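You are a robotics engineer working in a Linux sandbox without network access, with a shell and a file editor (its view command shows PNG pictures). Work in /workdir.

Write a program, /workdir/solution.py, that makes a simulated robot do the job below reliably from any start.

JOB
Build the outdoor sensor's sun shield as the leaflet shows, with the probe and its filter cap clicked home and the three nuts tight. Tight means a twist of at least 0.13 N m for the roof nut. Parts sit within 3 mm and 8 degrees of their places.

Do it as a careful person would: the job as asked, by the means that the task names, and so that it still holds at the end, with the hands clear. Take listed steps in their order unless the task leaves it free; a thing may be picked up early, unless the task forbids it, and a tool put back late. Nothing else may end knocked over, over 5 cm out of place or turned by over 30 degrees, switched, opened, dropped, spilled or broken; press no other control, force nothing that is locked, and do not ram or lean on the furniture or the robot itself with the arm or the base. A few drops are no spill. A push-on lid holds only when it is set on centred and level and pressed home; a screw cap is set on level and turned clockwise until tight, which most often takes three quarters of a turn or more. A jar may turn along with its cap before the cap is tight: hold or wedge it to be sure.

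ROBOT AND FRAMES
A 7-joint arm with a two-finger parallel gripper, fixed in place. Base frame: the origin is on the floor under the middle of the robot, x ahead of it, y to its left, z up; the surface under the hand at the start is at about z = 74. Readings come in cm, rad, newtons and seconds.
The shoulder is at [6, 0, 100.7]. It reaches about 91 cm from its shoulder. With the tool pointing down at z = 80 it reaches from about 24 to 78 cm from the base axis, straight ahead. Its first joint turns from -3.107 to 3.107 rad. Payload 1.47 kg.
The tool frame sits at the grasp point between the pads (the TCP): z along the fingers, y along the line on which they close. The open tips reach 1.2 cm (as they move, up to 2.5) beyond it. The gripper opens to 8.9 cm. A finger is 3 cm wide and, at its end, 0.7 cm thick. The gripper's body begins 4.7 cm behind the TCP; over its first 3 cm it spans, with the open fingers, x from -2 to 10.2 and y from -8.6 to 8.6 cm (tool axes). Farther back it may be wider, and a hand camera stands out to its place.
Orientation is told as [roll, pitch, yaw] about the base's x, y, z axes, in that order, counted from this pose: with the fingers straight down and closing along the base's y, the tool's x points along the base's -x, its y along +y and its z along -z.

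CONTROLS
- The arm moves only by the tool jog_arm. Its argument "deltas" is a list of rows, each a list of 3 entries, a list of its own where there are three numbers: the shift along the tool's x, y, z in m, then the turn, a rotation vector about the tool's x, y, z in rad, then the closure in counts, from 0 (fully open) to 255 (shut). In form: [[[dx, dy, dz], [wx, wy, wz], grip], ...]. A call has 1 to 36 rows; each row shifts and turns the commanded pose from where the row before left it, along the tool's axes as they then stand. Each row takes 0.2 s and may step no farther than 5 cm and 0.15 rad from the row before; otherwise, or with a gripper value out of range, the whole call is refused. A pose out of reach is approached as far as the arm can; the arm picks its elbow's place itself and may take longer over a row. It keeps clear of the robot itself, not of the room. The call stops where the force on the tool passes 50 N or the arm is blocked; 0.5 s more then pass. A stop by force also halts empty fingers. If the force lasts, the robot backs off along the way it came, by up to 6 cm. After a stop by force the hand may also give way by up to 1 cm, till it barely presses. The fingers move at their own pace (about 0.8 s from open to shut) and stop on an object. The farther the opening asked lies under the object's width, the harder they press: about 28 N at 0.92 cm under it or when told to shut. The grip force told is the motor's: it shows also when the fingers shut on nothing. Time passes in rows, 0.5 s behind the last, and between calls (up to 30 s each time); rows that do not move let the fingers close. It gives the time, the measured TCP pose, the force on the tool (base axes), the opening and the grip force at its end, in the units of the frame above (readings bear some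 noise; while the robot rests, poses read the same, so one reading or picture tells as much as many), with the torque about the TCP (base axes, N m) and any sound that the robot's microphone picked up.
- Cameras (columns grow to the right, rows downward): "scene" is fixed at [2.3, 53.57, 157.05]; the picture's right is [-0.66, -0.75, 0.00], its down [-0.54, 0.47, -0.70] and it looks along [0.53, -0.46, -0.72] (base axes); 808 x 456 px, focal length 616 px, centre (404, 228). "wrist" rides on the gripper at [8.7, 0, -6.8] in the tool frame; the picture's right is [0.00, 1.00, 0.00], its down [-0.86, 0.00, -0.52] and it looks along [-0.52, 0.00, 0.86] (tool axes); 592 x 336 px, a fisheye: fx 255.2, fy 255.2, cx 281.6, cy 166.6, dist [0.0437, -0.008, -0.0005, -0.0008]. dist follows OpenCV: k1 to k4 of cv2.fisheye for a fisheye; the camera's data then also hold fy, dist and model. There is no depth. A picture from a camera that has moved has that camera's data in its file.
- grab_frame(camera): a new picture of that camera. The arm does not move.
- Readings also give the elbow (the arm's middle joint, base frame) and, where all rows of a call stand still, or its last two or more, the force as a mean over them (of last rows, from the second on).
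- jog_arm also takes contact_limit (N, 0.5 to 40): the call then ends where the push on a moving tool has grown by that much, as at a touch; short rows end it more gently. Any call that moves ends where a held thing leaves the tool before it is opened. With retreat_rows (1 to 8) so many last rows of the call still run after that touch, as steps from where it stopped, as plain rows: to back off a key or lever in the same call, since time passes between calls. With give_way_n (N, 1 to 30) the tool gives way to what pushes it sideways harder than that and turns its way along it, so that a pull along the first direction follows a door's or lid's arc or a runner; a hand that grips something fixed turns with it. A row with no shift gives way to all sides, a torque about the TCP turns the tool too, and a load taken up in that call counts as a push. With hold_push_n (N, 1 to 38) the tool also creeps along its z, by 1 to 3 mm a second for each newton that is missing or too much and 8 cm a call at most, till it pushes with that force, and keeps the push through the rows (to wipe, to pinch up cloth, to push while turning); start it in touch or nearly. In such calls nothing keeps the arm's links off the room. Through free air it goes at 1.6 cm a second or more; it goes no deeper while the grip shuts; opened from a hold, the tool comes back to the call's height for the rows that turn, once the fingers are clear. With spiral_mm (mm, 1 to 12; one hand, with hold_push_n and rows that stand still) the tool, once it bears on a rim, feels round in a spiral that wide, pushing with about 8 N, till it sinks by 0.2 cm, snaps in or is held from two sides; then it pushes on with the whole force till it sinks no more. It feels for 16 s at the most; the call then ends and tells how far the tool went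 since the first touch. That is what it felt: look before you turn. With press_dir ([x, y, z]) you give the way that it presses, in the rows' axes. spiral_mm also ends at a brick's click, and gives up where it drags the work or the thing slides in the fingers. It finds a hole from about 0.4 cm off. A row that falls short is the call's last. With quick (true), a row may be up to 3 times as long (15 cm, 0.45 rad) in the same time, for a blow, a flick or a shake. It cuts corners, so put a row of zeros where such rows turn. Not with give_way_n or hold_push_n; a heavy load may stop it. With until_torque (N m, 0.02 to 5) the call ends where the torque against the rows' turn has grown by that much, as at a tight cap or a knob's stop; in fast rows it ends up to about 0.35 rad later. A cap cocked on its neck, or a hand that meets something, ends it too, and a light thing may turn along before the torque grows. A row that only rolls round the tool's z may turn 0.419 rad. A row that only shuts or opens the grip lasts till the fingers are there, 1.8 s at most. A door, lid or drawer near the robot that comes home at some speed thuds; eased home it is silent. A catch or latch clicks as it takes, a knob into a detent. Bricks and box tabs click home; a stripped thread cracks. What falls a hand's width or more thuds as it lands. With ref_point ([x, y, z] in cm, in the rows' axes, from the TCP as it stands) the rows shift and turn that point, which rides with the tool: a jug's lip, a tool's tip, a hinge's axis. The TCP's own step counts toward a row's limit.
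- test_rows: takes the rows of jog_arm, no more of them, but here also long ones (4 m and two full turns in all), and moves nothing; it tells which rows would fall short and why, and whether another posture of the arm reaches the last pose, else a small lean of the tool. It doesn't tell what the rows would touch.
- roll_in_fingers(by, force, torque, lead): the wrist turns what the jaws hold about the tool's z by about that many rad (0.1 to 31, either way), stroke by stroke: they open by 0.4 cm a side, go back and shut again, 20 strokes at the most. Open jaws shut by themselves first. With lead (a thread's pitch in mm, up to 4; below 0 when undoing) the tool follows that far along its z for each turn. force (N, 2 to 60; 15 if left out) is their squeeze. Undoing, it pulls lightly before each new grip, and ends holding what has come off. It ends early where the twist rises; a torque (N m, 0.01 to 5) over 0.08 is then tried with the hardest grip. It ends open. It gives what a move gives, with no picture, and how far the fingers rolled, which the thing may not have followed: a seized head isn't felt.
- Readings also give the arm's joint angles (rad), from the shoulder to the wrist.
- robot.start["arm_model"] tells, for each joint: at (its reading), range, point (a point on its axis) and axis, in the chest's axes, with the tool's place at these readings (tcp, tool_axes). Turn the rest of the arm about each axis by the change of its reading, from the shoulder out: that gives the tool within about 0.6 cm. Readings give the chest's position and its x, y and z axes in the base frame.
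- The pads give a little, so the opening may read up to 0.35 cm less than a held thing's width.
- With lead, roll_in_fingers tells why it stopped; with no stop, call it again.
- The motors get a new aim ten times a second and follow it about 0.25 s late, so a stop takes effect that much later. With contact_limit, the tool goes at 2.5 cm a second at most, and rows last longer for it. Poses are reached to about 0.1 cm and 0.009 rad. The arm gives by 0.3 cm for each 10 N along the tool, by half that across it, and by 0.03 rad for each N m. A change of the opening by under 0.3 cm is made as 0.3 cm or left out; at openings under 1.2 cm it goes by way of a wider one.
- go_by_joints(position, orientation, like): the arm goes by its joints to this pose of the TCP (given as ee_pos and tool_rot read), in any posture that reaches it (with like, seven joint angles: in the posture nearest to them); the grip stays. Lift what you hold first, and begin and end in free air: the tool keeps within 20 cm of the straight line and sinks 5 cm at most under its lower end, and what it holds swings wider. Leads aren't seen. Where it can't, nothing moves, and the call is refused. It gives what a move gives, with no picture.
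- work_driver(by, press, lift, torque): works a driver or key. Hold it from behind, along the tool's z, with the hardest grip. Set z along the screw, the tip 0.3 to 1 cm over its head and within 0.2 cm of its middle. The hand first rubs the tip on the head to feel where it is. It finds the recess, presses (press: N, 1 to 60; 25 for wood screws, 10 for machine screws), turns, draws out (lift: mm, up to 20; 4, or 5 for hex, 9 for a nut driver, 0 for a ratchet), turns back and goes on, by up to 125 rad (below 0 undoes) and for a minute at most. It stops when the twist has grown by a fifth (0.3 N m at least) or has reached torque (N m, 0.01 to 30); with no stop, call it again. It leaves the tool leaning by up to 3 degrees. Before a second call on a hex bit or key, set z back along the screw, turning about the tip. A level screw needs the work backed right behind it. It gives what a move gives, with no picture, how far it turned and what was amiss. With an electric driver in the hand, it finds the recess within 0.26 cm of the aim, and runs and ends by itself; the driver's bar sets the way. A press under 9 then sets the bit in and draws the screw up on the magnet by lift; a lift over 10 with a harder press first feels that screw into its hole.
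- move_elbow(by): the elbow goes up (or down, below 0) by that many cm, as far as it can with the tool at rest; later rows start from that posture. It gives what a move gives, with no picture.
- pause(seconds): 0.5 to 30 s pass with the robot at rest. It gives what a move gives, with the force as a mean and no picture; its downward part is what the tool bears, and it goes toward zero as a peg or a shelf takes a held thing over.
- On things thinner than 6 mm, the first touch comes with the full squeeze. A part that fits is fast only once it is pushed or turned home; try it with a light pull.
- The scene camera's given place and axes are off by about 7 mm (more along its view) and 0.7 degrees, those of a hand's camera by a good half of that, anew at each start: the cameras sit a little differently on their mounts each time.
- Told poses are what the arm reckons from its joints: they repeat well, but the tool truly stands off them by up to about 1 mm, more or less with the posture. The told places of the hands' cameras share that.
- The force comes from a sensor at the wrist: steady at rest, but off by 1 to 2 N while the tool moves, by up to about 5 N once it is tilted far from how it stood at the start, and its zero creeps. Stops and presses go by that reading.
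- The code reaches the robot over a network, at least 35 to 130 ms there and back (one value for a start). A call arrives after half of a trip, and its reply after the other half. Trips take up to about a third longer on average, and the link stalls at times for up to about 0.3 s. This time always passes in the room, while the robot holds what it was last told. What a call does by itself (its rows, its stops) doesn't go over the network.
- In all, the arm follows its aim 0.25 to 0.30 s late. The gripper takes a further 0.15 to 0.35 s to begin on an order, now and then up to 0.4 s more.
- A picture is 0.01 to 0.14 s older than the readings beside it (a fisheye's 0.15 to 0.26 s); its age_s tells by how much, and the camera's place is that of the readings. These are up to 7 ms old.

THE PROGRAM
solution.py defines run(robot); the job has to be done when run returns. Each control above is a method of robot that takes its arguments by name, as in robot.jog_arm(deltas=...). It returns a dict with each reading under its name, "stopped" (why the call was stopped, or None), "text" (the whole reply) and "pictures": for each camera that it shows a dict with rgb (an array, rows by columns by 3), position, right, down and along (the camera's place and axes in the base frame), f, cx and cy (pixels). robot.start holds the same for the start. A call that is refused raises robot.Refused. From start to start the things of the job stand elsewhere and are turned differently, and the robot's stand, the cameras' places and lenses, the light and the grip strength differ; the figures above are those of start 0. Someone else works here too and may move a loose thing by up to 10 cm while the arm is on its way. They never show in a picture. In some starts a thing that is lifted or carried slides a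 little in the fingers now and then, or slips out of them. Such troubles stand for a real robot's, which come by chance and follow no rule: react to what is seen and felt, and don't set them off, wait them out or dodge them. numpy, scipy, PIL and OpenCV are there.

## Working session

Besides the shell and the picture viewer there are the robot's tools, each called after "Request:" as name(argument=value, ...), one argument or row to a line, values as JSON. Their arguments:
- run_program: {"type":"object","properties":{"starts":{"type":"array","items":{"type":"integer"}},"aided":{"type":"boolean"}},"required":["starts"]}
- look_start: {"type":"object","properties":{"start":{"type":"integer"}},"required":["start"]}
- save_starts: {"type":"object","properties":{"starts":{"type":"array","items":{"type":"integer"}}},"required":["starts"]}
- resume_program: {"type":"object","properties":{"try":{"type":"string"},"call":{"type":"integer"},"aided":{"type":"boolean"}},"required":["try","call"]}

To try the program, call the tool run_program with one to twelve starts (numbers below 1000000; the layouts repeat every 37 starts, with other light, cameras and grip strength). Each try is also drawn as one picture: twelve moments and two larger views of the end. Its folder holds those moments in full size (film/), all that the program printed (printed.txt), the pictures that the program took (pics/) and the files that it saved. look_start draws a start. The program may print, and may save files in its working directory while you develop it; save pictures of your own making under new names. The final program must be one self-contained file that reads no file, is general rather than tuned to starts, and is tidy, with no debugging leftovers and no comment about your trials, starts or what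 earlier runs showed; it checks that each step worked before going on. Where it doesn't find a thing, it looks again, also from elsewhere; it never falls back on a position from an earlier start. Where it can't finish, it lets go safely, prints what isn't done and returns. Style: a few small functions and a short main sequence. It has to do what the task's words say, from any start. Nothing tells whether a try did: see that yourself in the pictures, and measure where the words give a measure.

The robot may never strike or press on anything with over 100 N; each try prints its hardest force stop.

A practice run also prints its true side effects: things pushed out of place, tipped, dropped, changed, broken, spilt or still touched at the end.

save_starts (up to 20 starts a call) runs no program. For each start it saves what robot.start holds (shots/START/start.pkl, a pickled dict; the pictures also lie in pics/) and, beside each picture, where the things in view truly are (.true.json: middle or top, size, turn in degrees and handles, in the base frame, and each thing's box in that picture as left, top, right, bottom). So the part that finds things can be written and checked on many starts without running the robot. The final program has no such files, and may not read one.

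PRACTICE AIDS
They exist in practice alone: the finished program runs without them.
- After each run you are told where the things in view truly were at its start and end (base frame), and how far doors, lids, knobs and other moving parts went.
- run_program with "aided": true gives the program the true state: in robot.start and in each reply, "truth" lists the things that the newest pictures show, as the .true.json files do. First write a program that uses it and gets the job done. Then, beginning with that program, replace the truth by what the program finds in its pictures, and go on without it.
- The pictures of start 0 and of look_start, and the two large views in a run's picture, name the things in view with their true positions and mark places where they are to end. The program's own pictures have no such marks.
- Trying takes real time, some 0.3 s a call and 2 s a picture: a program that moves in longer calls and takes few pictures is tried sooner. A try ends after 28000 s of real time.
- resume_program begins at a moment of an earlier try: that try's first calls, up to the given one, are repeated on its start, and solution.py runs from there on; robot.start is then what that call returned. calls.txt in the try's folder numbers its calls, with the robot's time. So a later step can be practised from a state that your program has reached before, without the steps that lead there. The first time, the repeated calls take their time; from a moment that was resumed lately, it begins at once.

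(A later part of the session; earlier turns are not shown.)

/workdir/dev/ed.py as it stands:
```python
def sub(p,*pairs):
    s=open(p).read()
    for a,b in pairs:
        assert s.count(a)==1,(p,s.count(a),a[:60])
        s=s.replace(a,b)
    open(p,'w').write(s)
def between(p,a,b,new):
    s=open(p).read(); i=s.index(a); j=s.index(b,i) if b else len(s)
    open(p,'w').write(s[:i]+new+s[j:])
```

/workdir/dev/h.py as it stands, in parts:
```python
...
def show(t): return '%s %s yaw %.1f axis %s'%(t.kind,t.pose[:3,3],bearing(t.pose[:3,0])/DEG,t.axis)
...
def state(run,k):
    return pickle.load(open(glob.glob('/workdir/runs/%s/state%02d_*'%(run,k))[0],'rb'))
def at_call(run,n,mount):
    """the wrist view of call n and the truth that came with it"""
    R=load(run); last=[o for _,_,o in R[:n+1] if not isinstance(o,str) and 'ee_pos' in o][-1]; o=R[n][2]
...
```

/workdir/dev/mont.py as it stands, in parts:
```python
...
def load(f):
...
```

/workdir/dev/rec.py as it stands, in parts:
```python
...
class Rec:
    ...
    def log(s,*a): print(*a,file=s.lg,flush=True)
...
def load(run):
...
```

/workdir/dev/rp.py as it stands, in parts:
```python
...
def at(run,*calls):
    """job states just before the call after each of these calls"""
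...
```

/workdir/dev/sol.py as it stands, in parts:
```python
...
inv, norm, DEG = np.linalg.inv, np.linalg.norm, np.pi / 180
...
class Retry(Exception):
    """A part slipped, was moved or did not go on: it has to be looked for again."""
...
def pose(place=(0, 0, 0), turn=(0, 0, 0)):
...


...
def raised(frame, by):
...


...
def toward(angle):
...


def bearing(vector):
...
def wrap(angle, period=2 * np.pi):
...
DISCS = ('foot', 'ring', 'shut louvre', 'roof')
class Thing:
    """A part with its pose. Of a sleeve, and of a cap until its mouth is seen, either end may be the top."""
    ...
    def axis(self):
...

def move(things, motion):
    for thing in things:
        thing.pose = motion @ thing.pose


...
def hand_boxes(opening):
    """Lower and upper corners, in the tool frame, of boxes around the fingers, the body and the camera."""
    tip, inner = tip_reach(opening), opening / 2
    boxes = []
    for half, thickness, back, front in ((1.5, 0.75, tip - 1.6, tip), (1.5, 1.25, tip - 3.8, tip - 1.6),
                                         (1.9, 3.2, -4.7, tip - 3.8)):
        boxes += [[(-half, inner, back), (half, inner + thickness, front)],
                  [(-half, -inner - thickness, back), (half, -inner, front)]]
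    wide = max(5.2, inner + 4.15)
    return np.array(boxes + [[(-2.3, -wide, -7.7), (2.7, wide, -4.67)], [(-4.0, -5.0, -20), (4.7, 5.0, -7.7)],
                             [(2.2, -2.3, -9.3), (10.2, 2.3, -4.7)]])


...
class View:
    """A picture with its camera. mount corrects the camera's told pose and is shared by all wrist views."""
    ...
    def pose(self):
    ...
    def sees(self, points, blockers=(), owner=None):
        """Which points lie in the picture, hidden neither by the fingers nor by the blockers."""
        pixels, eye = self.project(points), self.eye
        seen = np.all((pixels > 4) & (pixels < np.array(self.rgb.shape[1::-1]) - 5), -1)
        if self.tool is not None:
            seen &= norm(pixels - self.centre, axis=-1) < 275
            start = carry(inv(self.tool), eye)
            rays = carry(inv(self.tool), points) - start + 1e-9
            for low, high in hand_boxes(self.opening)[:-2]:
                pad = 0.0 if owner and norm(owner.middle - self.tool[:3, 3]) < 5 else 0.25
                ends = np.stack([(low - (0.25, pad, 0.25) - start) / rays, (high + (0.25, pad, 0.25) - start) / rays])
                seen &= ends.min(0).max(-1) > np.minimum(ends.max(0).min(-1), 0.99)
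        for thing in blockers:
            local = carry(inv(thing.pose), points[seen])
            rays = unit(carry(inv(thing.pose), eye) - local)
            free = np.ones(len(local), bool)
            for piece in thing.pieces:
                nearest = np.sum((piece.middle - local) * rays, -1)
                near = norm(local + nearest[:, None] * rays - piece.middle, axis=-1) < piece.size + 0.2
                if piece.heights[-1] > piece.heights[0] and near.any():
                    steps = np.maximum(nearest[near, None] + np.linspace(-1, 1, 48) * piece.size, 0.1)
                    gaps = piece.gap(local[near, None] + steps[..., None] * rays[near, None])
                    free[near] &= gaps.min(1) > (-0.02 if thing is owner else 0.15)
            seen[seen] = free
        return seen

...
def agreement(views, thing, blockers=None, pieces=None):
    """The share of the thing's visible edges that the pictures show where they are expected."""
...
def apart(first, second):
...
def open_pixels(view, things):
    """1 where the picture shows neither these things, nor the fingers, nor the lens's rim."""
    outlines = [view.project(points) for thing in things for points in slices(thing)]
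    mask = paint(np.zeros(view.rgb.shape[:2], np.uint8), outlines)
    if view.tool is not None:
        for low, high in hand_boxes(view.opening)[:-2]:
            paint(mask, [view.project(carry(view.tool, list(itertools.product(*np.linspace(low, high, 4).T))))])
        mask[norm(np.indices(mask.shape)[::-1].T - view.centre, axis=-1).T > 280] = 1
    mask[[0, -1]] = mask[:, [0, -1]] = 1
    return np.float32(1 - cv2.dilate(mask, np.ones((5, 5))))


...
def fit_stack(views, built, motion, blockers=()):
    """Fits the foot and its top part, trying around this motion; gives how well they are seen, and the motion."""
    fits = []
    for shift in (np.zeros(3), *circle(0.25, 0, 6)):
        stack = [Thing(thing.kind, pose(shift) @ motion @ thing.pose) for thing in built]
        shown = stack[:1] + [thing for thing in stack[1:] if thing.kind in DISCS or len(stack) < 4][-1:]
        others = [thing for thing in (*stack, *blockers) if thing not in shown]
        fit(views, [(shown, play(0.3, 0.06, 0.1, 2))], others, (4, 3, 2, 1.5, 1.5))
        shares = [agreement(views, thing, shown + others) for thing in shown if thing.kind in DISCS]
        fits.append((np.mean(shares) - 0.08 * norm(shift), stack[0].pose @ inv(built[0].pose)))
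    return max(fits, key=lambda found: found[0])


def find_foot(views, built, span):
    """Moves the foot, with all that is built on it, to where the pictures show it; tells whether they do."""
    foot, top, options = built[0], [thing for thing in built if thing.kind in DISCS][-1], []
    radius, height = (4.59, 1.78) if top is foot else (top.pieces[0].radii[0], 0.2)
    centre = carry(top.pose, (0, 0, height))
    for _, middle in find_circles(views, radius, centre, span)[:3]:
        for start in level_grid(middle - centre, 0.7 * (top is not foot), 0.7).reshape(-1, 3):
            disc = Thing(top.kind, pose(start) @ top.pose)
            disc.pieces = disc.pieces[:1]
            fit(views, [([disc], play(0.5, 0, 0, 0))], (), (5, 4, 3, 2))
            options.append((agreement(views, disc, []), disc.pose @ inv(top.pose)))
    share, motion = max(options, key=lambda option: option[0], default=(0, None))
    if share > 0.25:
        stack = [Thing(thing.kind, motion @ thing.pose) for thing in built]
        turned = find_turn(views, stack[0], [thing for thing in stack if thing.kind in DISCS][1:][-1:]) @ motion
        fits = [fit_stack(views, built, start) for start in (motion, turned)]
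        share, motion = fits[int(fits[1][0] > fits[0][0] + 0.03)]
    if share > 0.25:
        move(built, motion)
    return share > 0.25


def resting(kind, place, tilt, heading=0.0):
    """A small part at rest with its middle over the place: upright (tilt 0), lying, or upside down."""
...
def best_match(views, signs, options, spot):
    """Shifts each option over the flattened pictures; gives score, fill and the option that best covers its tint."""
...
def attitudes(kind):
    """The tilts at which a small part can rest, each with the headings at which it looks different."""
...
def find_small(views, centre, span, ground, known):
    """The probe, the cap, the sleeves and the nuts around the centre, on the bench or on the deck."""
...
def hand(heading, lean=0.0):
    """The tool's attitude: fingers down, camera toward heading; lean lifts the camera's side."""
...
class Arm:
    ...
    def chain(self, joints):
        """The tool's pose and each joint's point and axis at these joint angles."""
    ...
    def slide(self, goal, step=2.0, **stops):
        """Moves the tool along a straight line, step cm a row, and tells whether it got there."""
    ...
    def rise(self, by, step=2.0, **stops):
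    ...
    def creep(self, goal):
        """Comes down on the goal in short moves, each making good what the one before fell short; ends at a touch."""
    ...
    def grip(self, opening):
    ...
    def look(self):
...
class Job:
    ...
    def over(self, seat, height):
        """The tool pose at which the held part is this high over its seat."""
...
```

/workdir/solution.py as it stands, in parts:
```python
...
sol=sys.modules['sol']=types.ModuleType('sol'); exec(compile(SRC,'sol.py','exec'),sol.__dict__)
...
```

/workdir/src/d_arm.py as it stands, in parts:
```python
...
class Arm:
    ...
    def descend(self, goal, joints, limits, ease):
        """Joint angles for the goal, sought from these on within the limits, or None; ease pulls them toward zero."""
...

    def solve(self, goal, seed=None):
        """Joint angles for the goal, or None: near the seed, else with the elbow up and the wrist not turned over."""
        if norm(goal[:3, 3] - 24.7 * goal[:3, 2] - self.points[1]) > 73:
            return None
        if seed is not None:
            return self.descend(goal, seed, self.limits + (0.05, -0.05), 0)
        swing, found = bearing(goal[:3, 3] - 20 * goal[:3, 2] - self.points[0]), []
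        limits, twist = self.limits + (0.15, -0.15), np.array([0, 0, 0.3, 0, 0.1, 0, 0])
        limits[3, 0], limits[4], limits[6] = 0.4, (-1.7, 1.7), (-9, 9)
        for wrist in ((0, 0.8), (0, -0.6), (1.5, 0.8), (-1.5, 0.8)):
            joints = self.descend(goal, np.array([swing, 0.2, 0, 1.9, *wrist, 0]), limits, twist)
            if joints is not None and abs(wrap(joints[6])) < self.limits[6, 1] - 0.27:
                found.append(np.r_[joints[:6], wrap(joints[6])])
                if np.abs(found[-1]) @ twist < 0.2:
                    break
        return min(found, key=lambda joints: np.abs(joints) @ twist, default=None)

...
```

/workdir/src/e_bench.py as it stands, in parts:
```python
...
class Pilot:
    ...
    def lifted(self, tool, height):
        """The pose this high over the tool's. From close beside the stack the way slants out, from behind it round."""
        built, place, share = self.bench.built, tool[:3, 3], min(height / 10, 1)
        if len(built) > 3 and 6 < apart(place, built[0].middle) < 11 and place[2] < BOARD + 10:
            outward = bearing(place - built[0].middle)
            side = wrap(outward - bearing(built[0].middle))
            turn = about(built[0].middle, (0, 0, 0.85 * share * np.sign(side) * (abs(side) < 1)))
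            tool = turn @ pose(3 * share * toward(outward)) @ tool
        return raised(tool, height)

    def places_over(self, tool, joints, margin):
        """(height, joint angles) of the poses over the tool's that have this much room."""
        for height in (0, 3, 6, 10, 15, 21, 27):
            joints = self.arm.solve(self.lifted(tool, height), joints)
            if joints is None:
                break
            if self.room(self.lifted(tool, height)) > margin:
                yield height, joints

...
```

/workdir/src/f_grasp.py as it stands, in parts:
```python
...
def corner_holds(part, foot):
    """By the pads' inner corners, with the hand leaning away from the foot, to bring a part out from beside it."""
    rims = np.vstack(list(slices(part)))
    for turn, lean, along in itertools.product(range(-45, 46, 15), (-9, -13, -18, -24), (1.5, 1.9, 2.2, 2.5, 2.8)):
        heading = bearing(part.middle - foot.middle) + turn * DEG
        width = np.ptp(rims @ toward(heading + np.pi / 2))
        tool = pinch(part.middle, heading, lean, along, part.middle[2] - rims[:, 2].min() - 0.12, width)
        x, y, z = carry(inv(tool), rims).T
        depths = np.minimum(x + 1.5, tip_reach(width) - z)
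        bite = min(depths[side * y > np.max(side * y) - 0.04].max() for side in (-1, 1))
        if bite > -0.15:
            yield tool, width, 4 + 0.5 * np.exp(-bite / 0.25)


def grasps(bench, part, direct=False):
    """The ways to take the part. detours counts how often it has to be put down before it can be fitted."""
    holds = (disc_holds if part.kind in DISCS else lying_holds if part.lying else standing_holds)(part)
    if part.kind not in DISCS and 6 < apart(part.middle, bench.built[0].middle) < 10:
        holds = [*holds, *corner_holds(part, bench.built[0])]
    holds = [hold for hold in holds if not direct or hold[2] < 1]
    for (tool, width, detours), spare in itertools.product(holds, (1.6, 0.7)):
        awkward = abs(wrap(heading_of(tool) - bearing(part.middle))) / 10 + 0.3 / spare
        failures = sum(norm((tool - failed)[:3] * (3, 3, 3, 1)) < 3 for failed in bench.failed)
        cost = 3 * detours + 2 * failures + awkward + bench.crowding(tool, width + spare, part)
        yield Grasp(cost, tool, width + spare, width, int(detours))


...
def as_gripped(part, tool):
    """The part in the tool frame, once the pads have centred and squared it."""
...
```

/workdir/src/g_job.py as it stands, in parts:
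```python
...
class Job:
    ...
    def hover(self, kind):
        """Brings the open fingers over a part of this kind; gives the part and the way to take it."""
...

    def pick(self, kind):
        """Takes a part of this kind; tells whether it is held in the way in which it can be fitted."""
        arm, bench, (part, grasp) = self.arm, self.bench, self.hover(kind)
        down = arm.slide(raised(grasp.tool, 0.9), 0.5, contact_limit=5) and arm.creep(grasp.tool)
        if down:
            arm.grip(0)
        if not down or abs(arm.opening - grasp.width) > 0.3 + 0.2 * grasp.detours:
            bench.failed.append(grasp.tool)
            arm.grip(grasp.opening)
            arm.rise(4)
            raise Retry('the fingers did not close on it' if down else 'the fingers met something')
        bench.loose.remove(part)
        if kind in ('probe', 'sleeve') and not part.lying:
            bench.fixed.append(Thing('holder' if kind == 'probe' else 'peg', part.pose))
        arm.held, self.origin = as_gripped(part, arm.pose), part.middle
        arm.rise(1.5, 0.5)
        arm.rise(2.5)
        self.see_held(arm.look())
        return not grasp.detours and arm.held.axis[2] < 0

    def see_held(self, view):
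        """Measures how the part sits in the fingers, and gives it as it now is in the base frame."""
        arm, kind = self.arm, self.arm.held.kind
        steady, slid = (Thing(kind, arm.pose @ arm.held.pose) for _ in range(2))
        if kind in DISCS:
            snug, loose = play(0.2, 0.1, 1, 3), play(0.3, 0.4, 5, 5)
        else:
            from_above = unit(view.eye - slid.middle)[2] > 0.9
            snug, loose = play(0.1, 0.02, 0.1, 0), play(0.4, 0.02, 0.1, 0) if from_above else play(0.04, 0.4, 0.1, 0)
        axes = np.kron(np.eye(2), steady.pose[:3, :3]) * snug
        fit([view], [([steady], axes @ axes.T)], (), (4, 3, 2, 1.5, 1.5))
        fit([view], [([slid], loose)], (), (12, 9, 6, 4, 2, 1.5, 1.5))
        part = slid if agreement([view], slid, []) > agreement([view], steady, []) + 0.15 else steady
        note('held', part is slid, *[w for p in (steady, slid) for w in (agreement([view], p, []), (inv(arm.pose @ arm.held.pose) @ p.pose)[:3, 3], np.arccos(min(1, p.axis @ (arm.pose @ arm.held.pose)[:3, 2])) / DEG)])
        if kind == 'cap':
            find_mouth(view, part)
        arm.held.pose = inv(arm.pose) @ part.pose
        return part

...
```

```bash
cd /workdir; cat > /tmp/e1.py <<'E'
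import sys; sys.path.insert(0,'dev')
from ed import sub, between
sub('src/a_geom.py',("""                             [(2.2, -2.3, -9.3), (10.2, 2.3, -4.7)]])""","""                             [(2.2, -2.3, -9.3), (10.2, 2.3, -4.7)], [(-5.6, -1.6, -12.6), (-3.0, 1.6, -8.2)]])"""),
 ("def move(things, motion):",'''def top_of(built):
    """The uppermost disc of the stack and the parts that are fitted on it."""
    return built[max(k for k, thing in enumerate(built) if thing.kind in DISCS):]


def move(things, motion):'''))
sub('src/b_vision.py',("hand_boxes(self.opening)[:-2]","hand_boxes(self.opening)[:7]"))
sub('src/c_find.py',("hand_boxes(view.opening)[:-2]","hand_boxes(view.opening)[:7]"),
 ("""        shown = stack[:1] + [thing for thing in stack[1:] if thing.kind in DISCS or len(stack) < 4][-1:]
""","""        shown = stack[:1] + [thing for thing in top_of(stack) if thing.kind != 'foot']
"""),
 ("""        shares = [agreement(views, thing, shown + others) for thing in shown if thing.kind in DISCS]
        fits.append((np.mean(shares) - 0.08 * norm(shift), stack[0].pose @ inv(built[0].pose)))""",
 """        discs = np.mean([agreement(views, thing, shown + others) for thing in shown if thing.kind in DISCS])
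        parts = sum(agreement(views, thing, shown + others) for thing in shown if thing.kind in ('sleeve', 'nut'))
        fits.append((discs + 0.1 * parts - 0.08 * norm(shift), stack[0].pose @ inv(built[0].pose)))"""),
 ("""foot, top, options = built[0], [thing for thing in built if thing.kind in DISCS][-1], []""","foot, top, options = built[0], top_of(built)[0], []"),
 ("""[thing for thing in stack if thing.kind in DISCS][1:][-1:]) @ motion""","[] if top is foot else top_of(stack)) @ motion"),
 ('"""Fits the foot and its top part, trying','"""Fits the foot and its top parts, trying'))
E
cp dev/sol.py /tmp/sol_old.py; python3 /tmp/e1.py
cat > dev/t81.py <<'E'
"""find_foot / see_foot on recorded views with sleeves or nuts on, old against new"""
from h import *
import importlib.util
spec=importlib.util.spec_from_file_location('so','/tmp/sol_old.py'); so=importlib.util.module_from_spec(spec); spec.loader.exec_module(so)
import sol
np.set_printoptions(precision=2)
def view(R,n,m):
    p=[o for _,_,o in R[max(0,n-8):n+1] if not isinstance(o,str) and 'ee_pos' in o][-1]
    return View(R[n][2]['pictures']['wrist'],m,pose(p['ee_pos'],Rotation.from_euler('xyz',p['tool_rot']).as_rotvec())@hand(np.pi),p['width'])
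for run in sys.argv[1:]:
    R=load(run); step=-1; groups=[]; cur=[]
    for l in open('/workdir/runs/%s/log.txt'%run):
        if l.startswith('== step'): step=int(l.split()[2])
        w=l.split()
        if len(w)>2 and w[1]=='pic' and step in (10,11,12,14,15):
            if 'survey' in w[2]: cur.append(int(w[0][1:]))
            elif 'look_at_foot<take' in w[2]: groups.append((step,cur[-5:],int(w[0][1:]))); cur=[]
    for step,ns,c in groups[:3]:
        if run.endswith('46') and c>810: continue
        tr=[t for _,_,o in R[:c+1] if not isinstance(o,str) for t in o.get('truth',[]) if t['name']=='shield foot'][-1]; out=[]
        for mod in (so,sol):
            job=state(run,step)[0]; m=job.arm.mount; b=job.bench.built; t0=time.process_time()
            ok=mod.find_foot([view(R,n,m) for n in ns],b,14),mod.find_foot([view(R,c,m)],b,3)
            out.append('%s %s yaw %.1f %.0fs'%(np.int8(ok),(b[0].middle-tr['centre'])[:2],wrap(bearing(b[0].pose[:3,0])-(tr['yaw']+90)*DEG,120*DEG)/DEG,time.process_time()-t0))
        print(run,step,c,*out,sep=' | ',flush=True)
E
cd dev; python3 -c "import h"; (timeout 500 python3 t81.py 029_start46 029_start38 029_start39 029_start47 > /tmp/a.txt 2>&1 &  timeout 500 python3 t81.py 029_start68 029_start45 024_start25 024_start24 024_start6 > /tmp/b.txt 2>&1; wait); cat /tmp/a.txt /tmp/b.txt
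```

```text
029_start46 | 10 | 470 | [1 1] [0.09 0.07] yaw -0.8 14s | [1 1] [0.09 0.07] yaw -1.2 20s
029_start46 | 11 | 527 | [1 1] [ 0.15 -0.  ] yaw 0.2 19s | [1 1] [0.15 0.01] yaw 0.7 19s
029_start46 | 11 | 544 | [1 1] [0.1 0.1] yaw 0.2 12s | [1 1] [0.1  0.11] yaw 0.9 18s
029_start39 | 12 | 696 | [1 1] [-0.06 -0.06] yaw -0.2 12s | [1 1] [-0.06 -0.06] yaw -0.5 18s
029_start39 | 14 | 798 | [1 1] [ 0.04 -0.11] yaw -0.2 12s | [1 1] [ 0.02 -0.06] yaw 0.6 13s
029_start39 | 15 | 922 | [1 1] [ 0.02 -0.03] yaw -2.1 11s | [1 1] [ 0.03 -0.04] yaw -0.1 14s
029_start68 | 14 | 567 | [1 1] [-0.04  0.09] yaw 0.1 17s | [1 1] [-0.05  0.09] yaw 0.1 19s
029_start68 | 15 | 642 | [1 1] [-0.05  0.06] yaw 4.1 19s | [1 1] [-0.06  0.06] yaw -0.0 21s
029_start68 | 15 | 666 | [1 1] [-0.02  0.13] yaw -0.3 11s | [1 1] [-0.02  0.13] yaw 0.1 15s
029_start45 | 14 | 747 | [1 1] [-0.   -0.21] yaw -2.6 12s | [1 1] [ 0.01 -0.21] yaw -1.6 14s
024_start25 | 15 | 778 | [1 1] [-0.08 -0.17] yaw 2.6 12s | [1 1] [-0.1  -0.18] yaw -0.6 14s
024_start24 | 14 | 625 | [1 1] [-0.04 -0.11] yaw 0.2 12s | [1 1] [-0.03 -0.11] yaw -0.7 12s
024_start24 | 15 | 688 | [1 1] [ 0.07 -0.17] yaw 3.4 10s | [1 1] [ 0.06 -0.17] yaw -0.5 13s
024_start24 | 15 | 707 | [1 1] [-0.46  0.  ] yaw 7.3 11s | [1 1] [ 0.02 -0.15] yaw -0.4 17s
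024_start6 | 10 | 442 | [1 1] [-0.11 -0.09] yaw -0.5 10s | [1 1] [-0.09 -0.07] yaw 0.6 11s
024_start6 | 11 | 500 | [1 1] [-0.19 -0.15] yaw -0.3 10s | [1 1] [-0.15 -0.12] yaw 0.4 12s
024_start6 | 11 | 518 | [1 1] [-0.15 -0.19] yaw -0.3 13s | [1 1] [-0.12 -0.15] yaw 0.5 17s
```

```bash
cd /workdir; cat > /tmp/e2.py <<'E'
import sys; sys.path.insert(0,'dev')
from ed import sub, between
sub('src/c_find.py',("if thing.kind != 'foot']\n","if thing.kind not in ('foot', 'sleeve')]\n"),
 ("""        parts = sum(agreement(views, thing, shown + others) for thing in shown if thing.kind in ('sleeve', 'nut'))
        fits.append((discs + 0.1 * parts""","""        nuts = sum(agreement(views, thing, shown + others) for thing in shown if thing.kind == 'nut')
        fits.append((discs + 0.1 * nuts"""))
sub('src/f_grasp.py',("""        failures = sum(norm((tool - failed)[:3] * (3, 3, 3, 1)) < 3 for failed in bench.failed)
        cost = 3 * detours + 2 * failures""","""        failures = sum(np.exp(-norm((tool - failed)[:3] * (3, 3, 3, 1)) / 1.5) for failed in bench.failed)
        cost = 3 * detours + 6 * failures"""))
sub('src/d_arm.py',("""    def solve(self, goal, seed=None):
        \"\"\"Joint angles for the goal, or None: near the seed, else with the elbow up and the wrist not turned over.\"\"\"
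        if norm(goal[:3, 3] - 24.7 * goal[:3, 2] - self.points[1]) > 73:
""","""    def stretch(self, tool):
        \"\"\"How far the wrist is from the shoulder at this pose.\"\"\"
        return norm(tool[:3, 3] - 24.7 * tool[:3, 2] - self.points[1])

    def solve(self, goal, seed=None):
        \"\"\"Joint angles for the goal, or None: near the seed, else with the elbow up and the wrist not turned over.\"\"\"
        if self.stretch(goal) > 73:
"""))
sub('src/e_bench.py',("""        return raised(tool, height)

    def places_over""","""        inward = np.clip(self.arm.stretch(raised(tool, height)) - 71, 0, height / 2)
        return pose(-inward * toward(bearing(place))) @ raised(tool, height)

    def places_over"""),
 ("""            joints = self.arm.solve(self.lifted(tool, height), joints)
            if joints is None:""","""            joints = self.arm.solve(self.lifted(tool, height), joints) if height else joints
            if joints is None:"""),
 ('''"""The pose this high over the tool's. From close beside the stack the way slants out, from behind it round."""''',
  '''"""The pose this high over the tool's. The way slants out from beside the stack, and in from the reach's end."""'''))
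E
python3 /tmp/e2.py; cd dev; python3 t74.py; cd ..; sed -n '/== step 15/,$p' runs/029_start68/log.txt | cut -c1-200 | grep -E '!!|grasp|stopped|grip |refit|  T' | head -70
```

```text
[ 77.601 -15.53   81.866] [-0.117  1.339 -0.086  0.363 -0.178  1.415  1.487] 268.4837670352466 15.136652887175691 [ 77.634 -15.293  75.797]
room [np.float64(4.007964989169963), np.float64(6.156843719738047), np.float64(3.99128407349213)]
0 None [np.float64(4.007964989169963), np.float64(6.156843719738047), np.float64(3.99128407349213)]
3 [-0.124  1.468 -0.07   0.036 -0.193  1.613  1.456] [np.float64(7.007964989169963), np.float64(9.346861089717581), np.float64(5.835642049777375)]
6 None [np.float64(10.007964989169963), np.float64(12.197036054729997), np.float64(7.460582089777719)]
10 [-0.12   1.374 -0.072  0.004 -0.195  1.736  1.428] [np.float64(14.007964989169963), np.float64(15.995684135282557), np.float64(8.825045896311003)]
15 [-0.115  1.274 -0.074  0.041 -0.197  1.798  1.413] [np.float64(19.007964989169963), np.float64(20.997622729516337), np.float64(8.601947995197419)]
21 [-0.107  1.131 -0.078  0.126 -0.201  1.854  1.398] [np.float64(25.007964989169963), np.float64(27.21314239779851), np.float64(11.271462501118638)]
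27 [-0.076  0.887 -0.144  0.399 -0.156  1.824  1.389] [np.float64(31.007964989169963), np.float64(31.23933128888272), np.float64(15.845071770827118)]
[65.94   9.203 77.901] 90.0 14.901613359872107 [ 0.005  0.681  0.088  1.659  0.285  0.805 -1.696] [0, 3, 6, 10, 15, 21, 27] [0, 3]
[70.059  2.76  77.901] -59.99999999999998 14.901613359872107 [ 0.179  0.739 -0.093  1.58  -0.263  0.737  1.348] [0, 3, 6, 10, 15, 21, 27] [0, 3]
[ 64.059 -18.829  77.901] 59.99999999999998 14.901613359872107 [-0.46   0.684  0.09   1.658  0.286  0.788 -1.64 ] [3, 6, 10, 15, 21, 27] [0, 3]
[65.94   9.203 77.901] 90.0 14.901613359872107 [ 0.005  0.681  0.088  1.659  0.285  0.805 -1.696] [0, 3, 6, 10, 15, 21, 27] [0, 3]
[70.059  2.76  77.901] -59.99999999999998 14.901613359872107 [ 0.179  0.739 -0.093  1.58  -0.263  0.737  1.348] [0, 3, 6, 10, 15, 21, 27] [0, 3]
[ 64.059 -18.829  77.901] 59.99999999999998 14.901613359872107 [-0.46   0.684  0.09   1.658  0.286  0.788 -1.64 ] [3, 6, 10, 15, 21, 27] [0, 3]
   > refit nut [ 60.17 -16.19  76.1 ] 0.29 0.95
   > grasp 1.35 0 False -60.0
#617 jog follow<grip t1368 152216 [57.47, -25.72, 80.77] F [0.6, -0.3, -0.4] w 3.61  
   > refit nut [ 60.09 -16.11  76.1 ] 0.12 0.98
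   > grasp 0.91 0 False -60.0
#627 jog follow<grip t1386 152302 [60.94, -17.58, 78.45] F [1.2, -0.1, 0.5] w 1.29  
#628 jog follow<grip t1388 152310 [60.94, -17.58, 78.45] F [0.9, -0.2, 0.0] w 3.61  
   !! nut: the fingers did not close on it; looking again
   > refit nut [ 59.97 -16.11  76.08] 0.4 0.97
   > grasp 15.44 4 False -64.29
   > refit nut [ 59.97 -15.94  76.08] 0.27 0.98
   > grasp 15.05 4 False -63.68
#651 jog follow<pick<build t1449 152534 [60.72, -17.44, 79.93] F [1.1, -0.8, 0.1] w 3.61 stopped in row 6: the force on the tool changed by as much as was aske 
#652 jog follow<grip t1450 152557 [60.61, -17.43, 79.93] F [1.2, -0.7, 0.5] w 3.61  
   !! nut: the fingers met something; looking again
   > refit nut [ 59.93 -16.12  76.08] 0.43 0.95
   > grasp 17.46 4 False -65.15
   > refit nut [ 59.95 -16.    76.08] 0.23 0.97
   > grasp 17.04 4 False -64.6
#675 jog follow<pick<build t1518 152923 [60.63, -17.48, 79.87] F [0.2, -1.5, 0.2] w 3.61 stopped in row 6: the force on the tool changed by as much as was aske 
#676 jog follow<grip t1519 152938 [60.62, -17.48, 79.89] F [0.4, -1.2, -0.3] w 3.61  
   !! nut: the fingers met something; looking again
   > refit nut [ 59.97 -15.97  76.09] 0.43 0.95
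   > grasp 19.55 4 False -64.23
   > refit nut [ 59.99 -15.93  76.09] 0.21 0.98
   > grasp 19.08 4 False -63.95
#699 jog follow<pick<build t1581 153225 [60.67, -17.39, 79.94] F [0.3, -1.1, 0.4] w 3.61 stopped in row 6: the force on the tool changed by as much as was aske 
#700 jog follow<grip t1582 153240 [60.67, -17.38, 79.96] F [0.4, -1.0, 0.0] w 3.61  
   !! nut: the fingers met something; looking again
   > refit nut [ 59.86 -16.27  76.09] 0.44 0.91
   > grasp 20.71 4 False 264.1
#720 jog follow<grip t1633 153448 [57.48, -25.64, 80.77] F [0.3, -0.3, -0.3] w 2.69  
   > refit nut [ 59.93 -16.18  76.1 ] 0.25 0.86
   > grasp 21.47 4 False -65.15
#724 jog follow<grip t1644 153509 [59.62, -18.41, 81.49] F [0.2, -0.3, -0.2] w 3.61  
   > refit nut [ 60.1  -16.08  76.1 ] 0.22 0.91
   > grasp 21.01 4 False -63.49
#729 jog follow<pick<build t1654 153540 [60.7, -17.5, 79.8] F [0.3, -0.6, -0.1] w 3.61 stopped in row 6: the force on the tool changed by as much as was aske 
#730 jog follow<grip t1654 153557 [60.73, -17.48, 79.88] F [0.3, -0.6, 1.0] w 3.61  
   !! nut: the fingers met something; looking again
   > refit nut [ 60.   -15.97  76.1 ] 0.22 0.97
   > grasp 23.55 4 False -63.54
   > refit nut [ 59.99 -15.93  76.1 ] 0.27 0.98
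   > grasp 23.09 4 False -63.46
#753 jog follow<pick<build t1718 153901 [60.69, -17.41, 79.91] F [0.1, -1.2, 0.6] w 3.61 stopped in row 6: the force on the tool changed by as much as was aske 
#754 jog follow<grip t1719 153916 [60.7, -17.39, 79.93] F [0.1, -0.8, 0.4] w 3.61  
   !! nut: the fingers met something; looking again
   > refit nut [ 59.93 -16.08  76.08] 0.46 0.94
   > grasp 25.59 4 False -64.38
   > refit nut [ 59.95 -15.98  76.08] 0.23 0.99
   > grasp 25.16 4 False -63.81
#777 jog follow<pick<build t1785 154213 [60.74, -17.67, 79.75] F [-0.4, 0.2, 0.1] w 3.61 stopped in row 6: the force on the tool changed by as much as was aske 
#778 jog follow<grip t1786 154230 [60.75, -17.67, 79.74] F [-0.3, 0.1, 0.2] w 3.61  
   !! nut: the fingers met something; looking again
   > refit nut [ 59.97 -16.01  76.08] 0.42 0.98
   > grasp 27.6 4 False -64.36
   > refit nut [ 59.97 -15.94  76.08] 0.23 0.98
   > grasp 27.15 4 False -64.07
#801 jog follow<pick<build t1851 154529 [60.8, -17.56, 79.78] F [-0.1, -0.7, 0.4] w 3.61 stopped in row 6: the force on the tool changed by as much as was aske 
#802 jog follow<grip t1852 154545 [60.8, -17.57, 79.79] F [-0.1, -0.8, 0.4] w 3.61  
   !! nut: the fingers met something; looking again
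   > refit nut [ 59.83 -16.31  76.09] 0.48 0.92
   > grasp 16.9 4 False 251.6
   > refit nut [ 59.87 -16.21  76.09] 0.31 0.82
   > grasp 17.11 4 False 252.18
#831 jog follow<grip t1927 155000 [59.18, -18.54, 78.06] F [0.7, -3.7, 1.0] w 0.0  
#832 jog follow<grip t1929 155021 [59.16, -18.57, 78.04] F [-0.4, -0.1, -0.1] w 3.61  
   !! nut: the fingers did not close on it; looking again
   > refit nut [ 60.39 -15.72  76.09] 0.43 0.96
   > grasp 18.16 4 False -30.04
```

```bash
cd /workdir; cat > /tmp/e3.py <<'E'
import sys; sys.path.insert(0,'dev')
from ed import sub, between
sub('src/e_bench.py',("np.clip(self.arm.stretch(raised(tool, height)) - 71, 0, height / 2)","np.clip(1.3 * (self.arm.stretch(raised(tool, height)) - 70.5), 0, 0.7 * height)"))
sub('src/f_grasp.py',("(-9, -13, -18, -24), (1.5","(-9, -14, -19, -24, -30), (1.5"))
between('src/g_job.py',"    def pick(self, kind):","    def see_held(",'''    def close_on(self, part, grasp):
        """Takes hold of the part and lifts it a little; gives what went wrong, if anything."""
        arm = self.arm
        if not (arm.slide(raised(grasp.tool, 0.9), 0.5, contact_limit=5) and arm.creep(grasp.tool)):
            return 'the fingers met something'
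        arm.grip(0)
        if arm.opening < 0.6 or abs(arm.opening - grasp.width) > (0.5 if part.kind in DISCS else 1.0):
            return 'the fingers did not close on it'
        held = as_gripped(part, arm.pose)
        if not arm.rise(1.5, 0.5, contact_limit=8) and arm.opening > 0.6:
            arm.slide(grasp.tool, 0.3, contact_limit=8)
            return 'it does not come up'
        arm.held = held

    def pick(self, kind):
        """Takes a part of this kind; tells whether it is held in the way in which it can be fitted."""
        arm, bench, (part, grasp) = self.arm, self.bench, self.hover(kind)
        trouble = self.close_on(part, grasp)
        if trouble:
            bench.failed.append(grasp.tool)
            arm.grip(grasp.opening)
            arm.rise(4)
            raise Retry(trouble)
        bench.loose.remove(part)
        if kind in ('probe', 'sleeve') and not part.lying and part.pose[2, 3] < BOARD + 0.5:
            bench.fixed.append(Thing('holder' if kind == 'probe' else 'peg', part.pose))
        self.origin = part.middle
        arm.rise(2.5)
        self.see_held(arm.look())
        return not grasp.detours and abs(arm.opening - grasp.width) < 0.3 and arm.held.axis[2] < 0

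''')
E
python3 /tmp/e3.py; sed -n '/def close_on/,/def see_held/p' src/g_job.py | tail -8; cd dev; python3 t74.py | head -9; timeout 500 python3 t61.py
```

```text
        if kind in ('probe', 'sleeve') and not part.lying and part.pose[2, 3] < BOARD + 0.5:
            bench.fixed.append(Thing('holder' if kind == 'probe' else 'peg', part.pose))
        self.origin = part.middle
        arm.rise(2.5)
        self.see_held(arm.look())
        return not grasp.detours and abs(arm.opening - grasp.width) < 0.3 and arm.held.axis[2] < 0

    def see_held(self, view):
[ 77.601 -15.53   81.866] [-0.117  1.339 -0.086  0.363 -0.178  1.415  1.487] 268.4837670352466 15.136652887175691 [ 77.634 -15.293  75.797]
room [np.float64(4.007964989169963), np.float64(6.156843719738047), np.float64(3.99128407349213)]
0 None [np.float64(4.007964989169963), np.float64(6.156843719738047), np.float64(3.99128407349213)]
3 None [np.float64(7.007964989169963), np.float64(9.735618439074619), np.float64(5.837312221967612)]
6 None [np.float64(10.007964989169963), np.float64(12.962653504003015), np.float64(6.446799325554212)]
10 None [np.float64(14.007964989169963), np.float64(16.751398118213853), np.float64(7.7439948305312525)]
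15 None [np.float64(19.007964989169963), np.float64(21.822562560473607), np.float64(7.504628021184009)]
21 None [np.float64(25.007964989169963), np.float64(28.210477175837394), np.float64(10.114310021009697)]
27 None [np.float64(31.007964989169963), np.float64(31.241794967986973), np.float64(15.282368673347374)]
['foot', 'probe', 'cap', 'ring', 'ring', 'ring', 'ring', 'ring', 'ring', 'shut louvre', 'sleeve', 'sleeve', 'sleeve', 'roof', 'nut', 'nut'] ['nut']
nut -20 0 0 d 6.80 None
nut -20 180 0 d 6.80 None
nut -20 90 0 d 6.90 None
nut -20 90 25 d 7.05 None
nut -20 90 45 d 7.00 way True 4 cost 15.7 det 4 turn 45 lean -24 w 2.0/2.7 cov 0.14 mid x -1.41 z -0.34 gap 0.22 2.1s
nut -20 90 65 d 6.75 None
nut -20 90 90 d 6.80 None
nut -20 90 135 d 7.30 way True 4 cost 14.5 det 4 turn 45 lean -24 w 2.2/2.9 cov 0.23 mid x -1.41 z -0.34 gap 0.43 2.0s
nut -20 90 180 d 6.90 None
nut 90 0 0 d 6.80 way True 4 cost 1.7 det 0 turn -2 lean -24 w 2.0/3.6 cov 0.25 mid x -0.66 z -0.32 gap 0.74 3.6s
nut 90 180 0 d 6.80 way True 4 cost 14.0 det 4 turn 0 lean -30 w 2.0/3.6 cov 0.56 mid x -0.29 z 0.09 gap 0.64 2.2s
nut 90 90 0 d 6.90 way True 4 cost 4.3 det 1 turn 0 lean -30 w 2.0/3.6 cov 0.39 mid x -0.37 z -0.11 gap 0.71 2.0s
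nut 90 90 25 d 7.05 way True 4 cost 5.7 det 1 turn 25 lean -30 w 2.0/2.7 cov 0.39 mid x -0.37 z -0.11 gap 0.30 1.9s
nut 90 90 45 d 7.00 way True 4 cost 14.6 det 4 turn 0 lean -24 w 2.7/4.3 cov 0.56 mid x -0.22 z 0.18 gap 0.40 2.0s
nut 90 90 65 d 6.75 way True 4 cost 14.6 det 4 turn 0 lean -24 w 2.7/4.3 cov 0.47 mid x -0.59 z 0.02 gap 0.54 1.9s
nut 90 90 90 d 6.80 way True 4 cost 13.5 det 4 turn 0 lean -30 w 2.2/3.8 cov 0.55 mid x -0.23 z 0.00 gap 0.65 2.0s
nut 90 90 135 d 7.30 way True 4 cost 13.6 det 4 turn 0 lean -24 w 2.7/4.3 cov 0.57 mid x -0.22 z 0.18 gap 0.69 2.2s
nut 90 90 180 d 6.90 way True 4 cost 13.9 det 4 turn 0 lean -30 w 2.0/3.6 cov 0.56 mid x -0.23 z 0.00 gap 0.70 1.9s
sleeve -20 0 0 d 6.45 way True 4 cost 14.5 det 4 turn 0 lean -19 w 1.2/2.8 cov 0.34 mid x -0.83 z 0.02 gap 0.29 3.2s
sleeve -20 90 0 d 6.75 way True 5 cost 14.3 det 4 turn 0 lean -14 w 1.2/2.8 cov 0.20 mid x -1.33 z -0.21 gap 0.47 1.3s
sleeve -20 90 25 d 6.90 way True 5 cost 16.6 det 4 turn 0 lean -14 w 1.8/3.4 cov 0.26 mid x -1.04 z -0.14 gap 0.32 1.3s
sleeve -20 90 45 d 6.85 way True 5 cost 15.7 det 4 turn -0 lean -14 w 2.1/3.7 cov 0.22 mid x -1.33 z -0.21 gap 0.57 1.3s
sleeve -20 90 65 d 6.70 way True 4 cost 14.8 det 4 turn 0 lean -19 w 2.1/3.7 cov 0.40 mid x -0.45 z -0.16 gap 0.40 1.1s
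sleeve -20 90 90 d 6.40 way True 4 cost 14.1 det 4 turn 0 lean -19 w 1.8/3.4 cov 0.40 mid x -0.74 z -0.26 gap 0.39 1.2s
sleeve 90 0 0 d 6.45 way True 4 cost 2.5 det 0 turn -2 lean -24 w 1.2/2.8 cov 0.28 mid x -0.68 z -0.27 gap 0.48 3.4s
sleeve 90 90 0 d 6.75 way True 4 cost 14.2 det 4 turn 0 lean -30 w 1.2/2.8 cov 0.18 mid x -0.04 z -0.33 gap 0.49 1.2s
sleeve 90 90 25 d 6.90 None
sleeve 90 90 45 d 6.85 way True 5 cost 15.7 det 4 turn 0 lean -19 w 2.1/3.7 cov 0.38 mid x -0.45 z -0.16 gap 0.55 1.4s
sleeve 90 90 65 d 6.70 way True 5 cost 15.0 det 4 turn 0 lean -19 w 2.1/3.7 cov 0.32 mid x -0.74 z -0.26 gap 0.61 1.5s
sleeve 90 90 90 d 6.40 way True 5 cost 14.0 det 4 turn 0 lean -19 w 1.8/3.4 cov 0.30 mid x -1.02 z -0.36 gap 0.60 1.7s
```

```bash
cd /workdir/dev; cat > /tmp/d.py <<'E'
from h import *
import rp
job=rp.at('029_start73',87); arm,b,p=job.arm,job.bench,job.pilot
print(arm.limits.T, arm.zero, arm.points, arm.chain(arm.joints)[1], arm.chain(arm.joints)[0], arm.aim)
for h in (0,3,6,10,15,21,27):
    t=p.lifted(arm.aim,h); print(h,t[:3,3],arm.stretch(t),arm.solve(t,arm.joints),arm.solve(t))
E
python3 /tmp/d.py 2>&1 || PYTHONPATH=. python3 /tmp/d.py
```

```text
Traceback (most recent call last):
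  File "/tmp/d.py", line 1, in <module>
    from h import *
ModuleNotFoundError: No module named 'h'Traceback (most recent call last):
  File "/tmp/d.py", line 1, in <module>
    from h import *
  File "/workdir/dev/h.py", line 6, in <module>
    from sol import *
  File "/workdir/dev/sol.py", line 11, in <module>
    import cv2
ModuleNotFoundError: No module named 'cv2'
```

```bash
cd /workdir/dev; echo $PYTHONPATH; cp /tmp/d.py d1.py; python3 d1.py
```

```text
[[-3.054 -2.025 -3.054 -0.052 -3.054 -1.658 -3.054]
 [ 3.054  2.059  3.054  3.159  3.054  3.107  3.054]] [ 0.876 -0.119  0.006  1.966  0.001  1.295 -2.26 ] [[  6.01  -0.01 100.7 ]
 [  6.01  -0.01 100.7 ]
 [  3.78  -2.69 129.79]
 [  7.09   1.34 130.42]
 [ 29.37  28.41 128.55]
 [ 29.37  28.41 128.55]
 [ 34.2   34.28 118.85]] [[  6.01   -0.01  100.7  ]
 [  6.01   -0.01  100.7  ]
 [ 34.329  -3.341 107.433]
 [ 35.476  -3.926 102.34 ]
 [ 70.146  -8.431 105.558]
 [ 70.146  -8.431 105.558]
 [ 77.625 -11.748  96.341]] [[ -0.025  -1.     -0.008  77.499]
 [ -0.966   0.027  -0.258 -15.615]
 [  0.258   0.001  -0.966  81.869]
 [  0.      0.      0.      1.   ]] [[ -0.025  -1.     -0.011  77.601]
 [ -0.965   0.026  -0.261 -15.53 ]
 [  0.261   0.004  -0.965  81.866]
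 [  0.      0.      0.      1.   ]]
0 [ 77.601 -15.53   81.866] 72.59731175411532 None None
3 [ 75.541 -15.118  84.866] 70.78445462459422 None [-0.101  1.024 -0.07   0.85  -0.214  1.249  1.526]
6 [ 74.087 -14.827  87.866] 69.72550602201792 None [-0.097  0.906 -0.067  0.974 -0.222  1.244  1.529]
10 [ 73.186 -14.647  91.866] 69.57281864277135 None [-0.096  0.836 -0.062  0.982 -0.225  1.305  1.517]
15 [ 71.689 -14.347  96.866] 69.36129026241663 None [-0.094  0.748 -0.057  0.99  -0.228  1.384  1.502]
21 [ 69.375 -13.884 102.866] 69.13867416563254 None [-0.09   0.645 -0.052  0.989 -0.233  1.486  1.483]
27 [ 66.533 -13.315 108.866] 69.04021141293185 None [-0.085  0.551 -0.046  0.966 -0.239  1.602  1.463]
```

```bash
cd /workdir; cat > /tmp/e4.py <<'E'
import sys; sys.path.insert(0,'dev')
from ed import sub, between
sub('src/d_arm.py',("""            return self.descend(goal, seed, self.limits + (0.05, -0.05), 0)
""","""            limits = self.limits + (0.05, -0.05)
            limits[3, 0] = 0.6
            return self.descend(goal, seed, limits, 0)
"""),("limits[3, 0], limits[4], limits[6] = 0.4,","limits[3, 0], limits[4], limits[6] = 0.72,"),
('''"""Joint angles for the goal, or None: near the seed, else with the elbow up and the wrist not turned over."""''',
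 '''"""Joint angles for the goal with the elbow bent, or None: near the seed, else with the wrist not turned over."""'''))
E
python3 /tmp/e4.py; cd dev; python3 t74.py | cut -c1-100 | head -10;  cat t8.py | head -30; (U=2 timeout 280 python3 dry.py 36 0 1 2 3 4 5 6 7 8 9 10 11 12 13 14 15 16 17 > /tmp/a.txt 2>&1 & U=2 timeout 280 python3 dry.py $(seq 18 35) > /tmp/b.txt 2>&1; wait); cat /tmp/a.txt /tmp/b.txt
```

```text
[ 77.601 -15.53   81.866] [-0.117  1.339 -0.086  0.363 -0.178  1.415  1.487] 268.4837670352466 15.13
room [np.float64(4.007964989169963), np.float64(6.156843719738047), np.float64(3.99128407349213)]
0 None [np.float64(4.007964989169963), np.float64(6.156843719738047), np.float64(3.99128407349213)]
3 [-0.108  1.024 -0.055  0.85  -0.228  1.25   1.531] [np.float64(7.007964989169963), np.float64(9.73
6 [-0.103  0.906 -0.055  0.974 -0.232  1.245  1.533] [np.float64(10.007964989169963), np.float64(12.
10 [-0.1    0.836 -0.054  0.982 -0.231  1.306  1.519] [np.float64(14.007964989169963), np.float64(16
15 [-0.095  0.748 -0.054  0.99  -0.23   1.384  1.503] [np.float64(19.007964989169963), np.float64(21
21 [-0.088  0.645 -0.055  0.989 -0.231  1.486  1.482] [np.float64(25.007964989169963), np.float64(28
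27 [-0.079  0.551 -0.056  0.967 -0.234  1.601  1.46 ] [np.float64(31.007964989169963), np.float64(31
[65.94   9.203 77.901] 90.0 14.901613359872107 [ 0.005  0.681  0.088  1.659  0.285  0.805 -1.696] [0
from h import *
from tr import truth
class R: pass
def world(i):
    r=R(); r.start=pickle.load(open(f'shots/{i}/start.pkl','rb')); arm=Arm(r); T=truth(i); f=[t for t in T if t['name']=='shield foot'][0]
    F=pose((*f['centre'][:2],75),(0,0,(f['yaw']+90)*DEG))
    v=[View(r.start['pictures']['scene'])]; fr,_=find_board(v,arm.pose[:3,3]); yaw=-45*DEG if i==16 else 0
    b=Bench(pose(f['centre'][:2]+[75],(0,0,yaw))@pose((6,0,0)),np.array([15.75,39.7])); b.built=[Thing('foot',F)]
    for t in T:
        k=NAMES[t['name']]
        if k=='foot': continue
        if k in DISCS: b.loose.append(Thing(k,pose((*t['centre'][:2],75),(0,0,(t['yaw']+90)*DEG))))
        else:
            floor=b.surface(np.array(t['centre'])); b.loose.append(resting(k,(*t['centre'][:2],floor),round(t['tilt']/90)*np.pi/2,(t['yaw']+90)*DEG))
    return arm,b
if __name__=='__main__':
  for i in map(int,sys.argv[1:]):
    arm,b=world(i); P=Pilot(arm,b); out=[]; t0=time.time()
    for kind,seat,entry in leaflet():
        t=next((t for t in b.loose if t.kind==kind),None)
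        if t:
            g=next(P.reachable(grasps(b,t)),None)
            if g is None: out.append('NONE %s %s'%(kind,t.middle))
            elif g.cost>1.6 and kind not in('cap','shut louvre'): out.append('%s%s %.1f'%(kind[:3],'L' if t.lying else '',g.cost))
            elif kind in('nut','sleeve'): out.append('%s%.0f/%.1f'%(kind[0],np.arcsin(g.tool[2,0])/DEG,b.gaps(g.tool,g.opening,skip=t)[2]))
            b.loose.remove(t)
        b.built.append(Thing(kind,b.built[0].pose@seat))
    print(i,'%.0fs'%(time.time()-t0),*out)
Traceback (most recent call last):
  File "/workdir/dev/dry.py", line 25, in <module>
    arm,b=world(i); job=Job.__new__(Job); job.arm,job.bench,job.pilot,job.rounds=arm,b,Pilot(arm,b),0; F=arm.robot=Fake(arm); t0=time.process_time(); log=[]
          ~~~~~^^^
  File "/workdir/dev/t8.py", line 5, in world
    r=R(); r.start=pickle.load(open(f'shots/{i}/start.pkl','rb')); arm=Arm(r); T=truth(i); f=[t for t in T if t['name']=='shield foot'][0]
                               ~~~~^^^^^^^^^^^^^^^^^^^^^^^^^^^^^
FileNotFoundError: [Errno 2] No such file or directory: 'shots/36/start.pkl'
Traceback (most recent call last):
  File "/workdir/dev/dry.py", line 25, in <module>
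    arm,b=world(i); job=Job.__new__(Job); job.arm,job.bench,job.pilot,job.rounds=arm,b,Pilot(arm,b),0; F=arm.robot=Fake(arm); t0=time.process_time(); log=[]
          ~~~~~^^^
  File "/workdir/dev/t8.py", line 5, in world
    r=R(); r.start=pickle.load(open(f'shots/{i}/start.pkl','rb')); arm=Arm(r); T=truth(i); f=[t for t in T if t['name']=='shield foot'][0]
                               ~~~~^^^^^^^^^^^^^^^^^^^^^^^^^^^^^
FileNotFoundError: [Errno 2] No such file or directory: 'shots/18/start.pkl'
```

```bash
cd /workdir; (python3 dev/dry.py 36 $(seq 0 35) > /tmp/dryA.txt 2>&1 &) ; cat > dev/t82.py <<'E'
from h import *
import sol
for run in ('029_start37',):
    R=load(run); job=state(run,0)[0]; m=job.arm.mount; b=job.bench
    V=[at_call(run,n,m)[0] for n in (105,107,109,111,113)]
    b.fixed.append(Thing('holder',[t for t in b.loose if t.kind=='probe'][0].pose))
    c=np.array([64.5,-7.3,75.3]); orig=sol.identify
    def ident(views,signs,kinds,spot,ground):
        r=orig(views,signs,kinds,spot,ground); print(spot,kinds,r and show(r))
        if apart(spot,c)<3:
            for kind in kinds:
                for tilt,hs in attitudes(kind):
                    s,f,p=best_match(views,signs,[resting(kind,(*spot[:2],75),tilt,h) for h in hs],spot); print('    ',kind,tilt,s,f,p and p.middle)
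        return r
    sol.identify=ident
    print([show(t) for t in find_small(V,c,8,b,b.fixed)])
E
python3 dev/t82.py
```

```text
[71.1 -4.1 75.3] ['cap'] cap [71.891 -5.117 75.796] yaw -63.3 axis [-0.638  0.77  -0.   ]
[60.3 -9.9 75.3] ['probe', 'nut'] nut [60.588 -9.931 74.998] yaw 0.0 axis [0. 0. 1.]
[64.1 -7.1 75.3] ['probe', 'nut'] None
     probe 0 418.1517 0.34654692 [64.3 -7.2 78.3]
     probe 1.5707963267948966 0 0 None
     nut 0 228.68921 0.24882413 [64.    -7.    76.095]
     nut 1.5707963267948966 23.516258 0.024016587 [64.   -6.9  75.99]
     nut 3.141592653589793 12.980812 0.014780133 [63.9   -7.    76.095]
['cap [71.891 -5.117 75.796] yaw -63.3 axis [-0.638  0.77  -0.   ]', 'nut [60.588 -9.931 74.998] yaw 0.0 axis [0. 0. 1.]']
```

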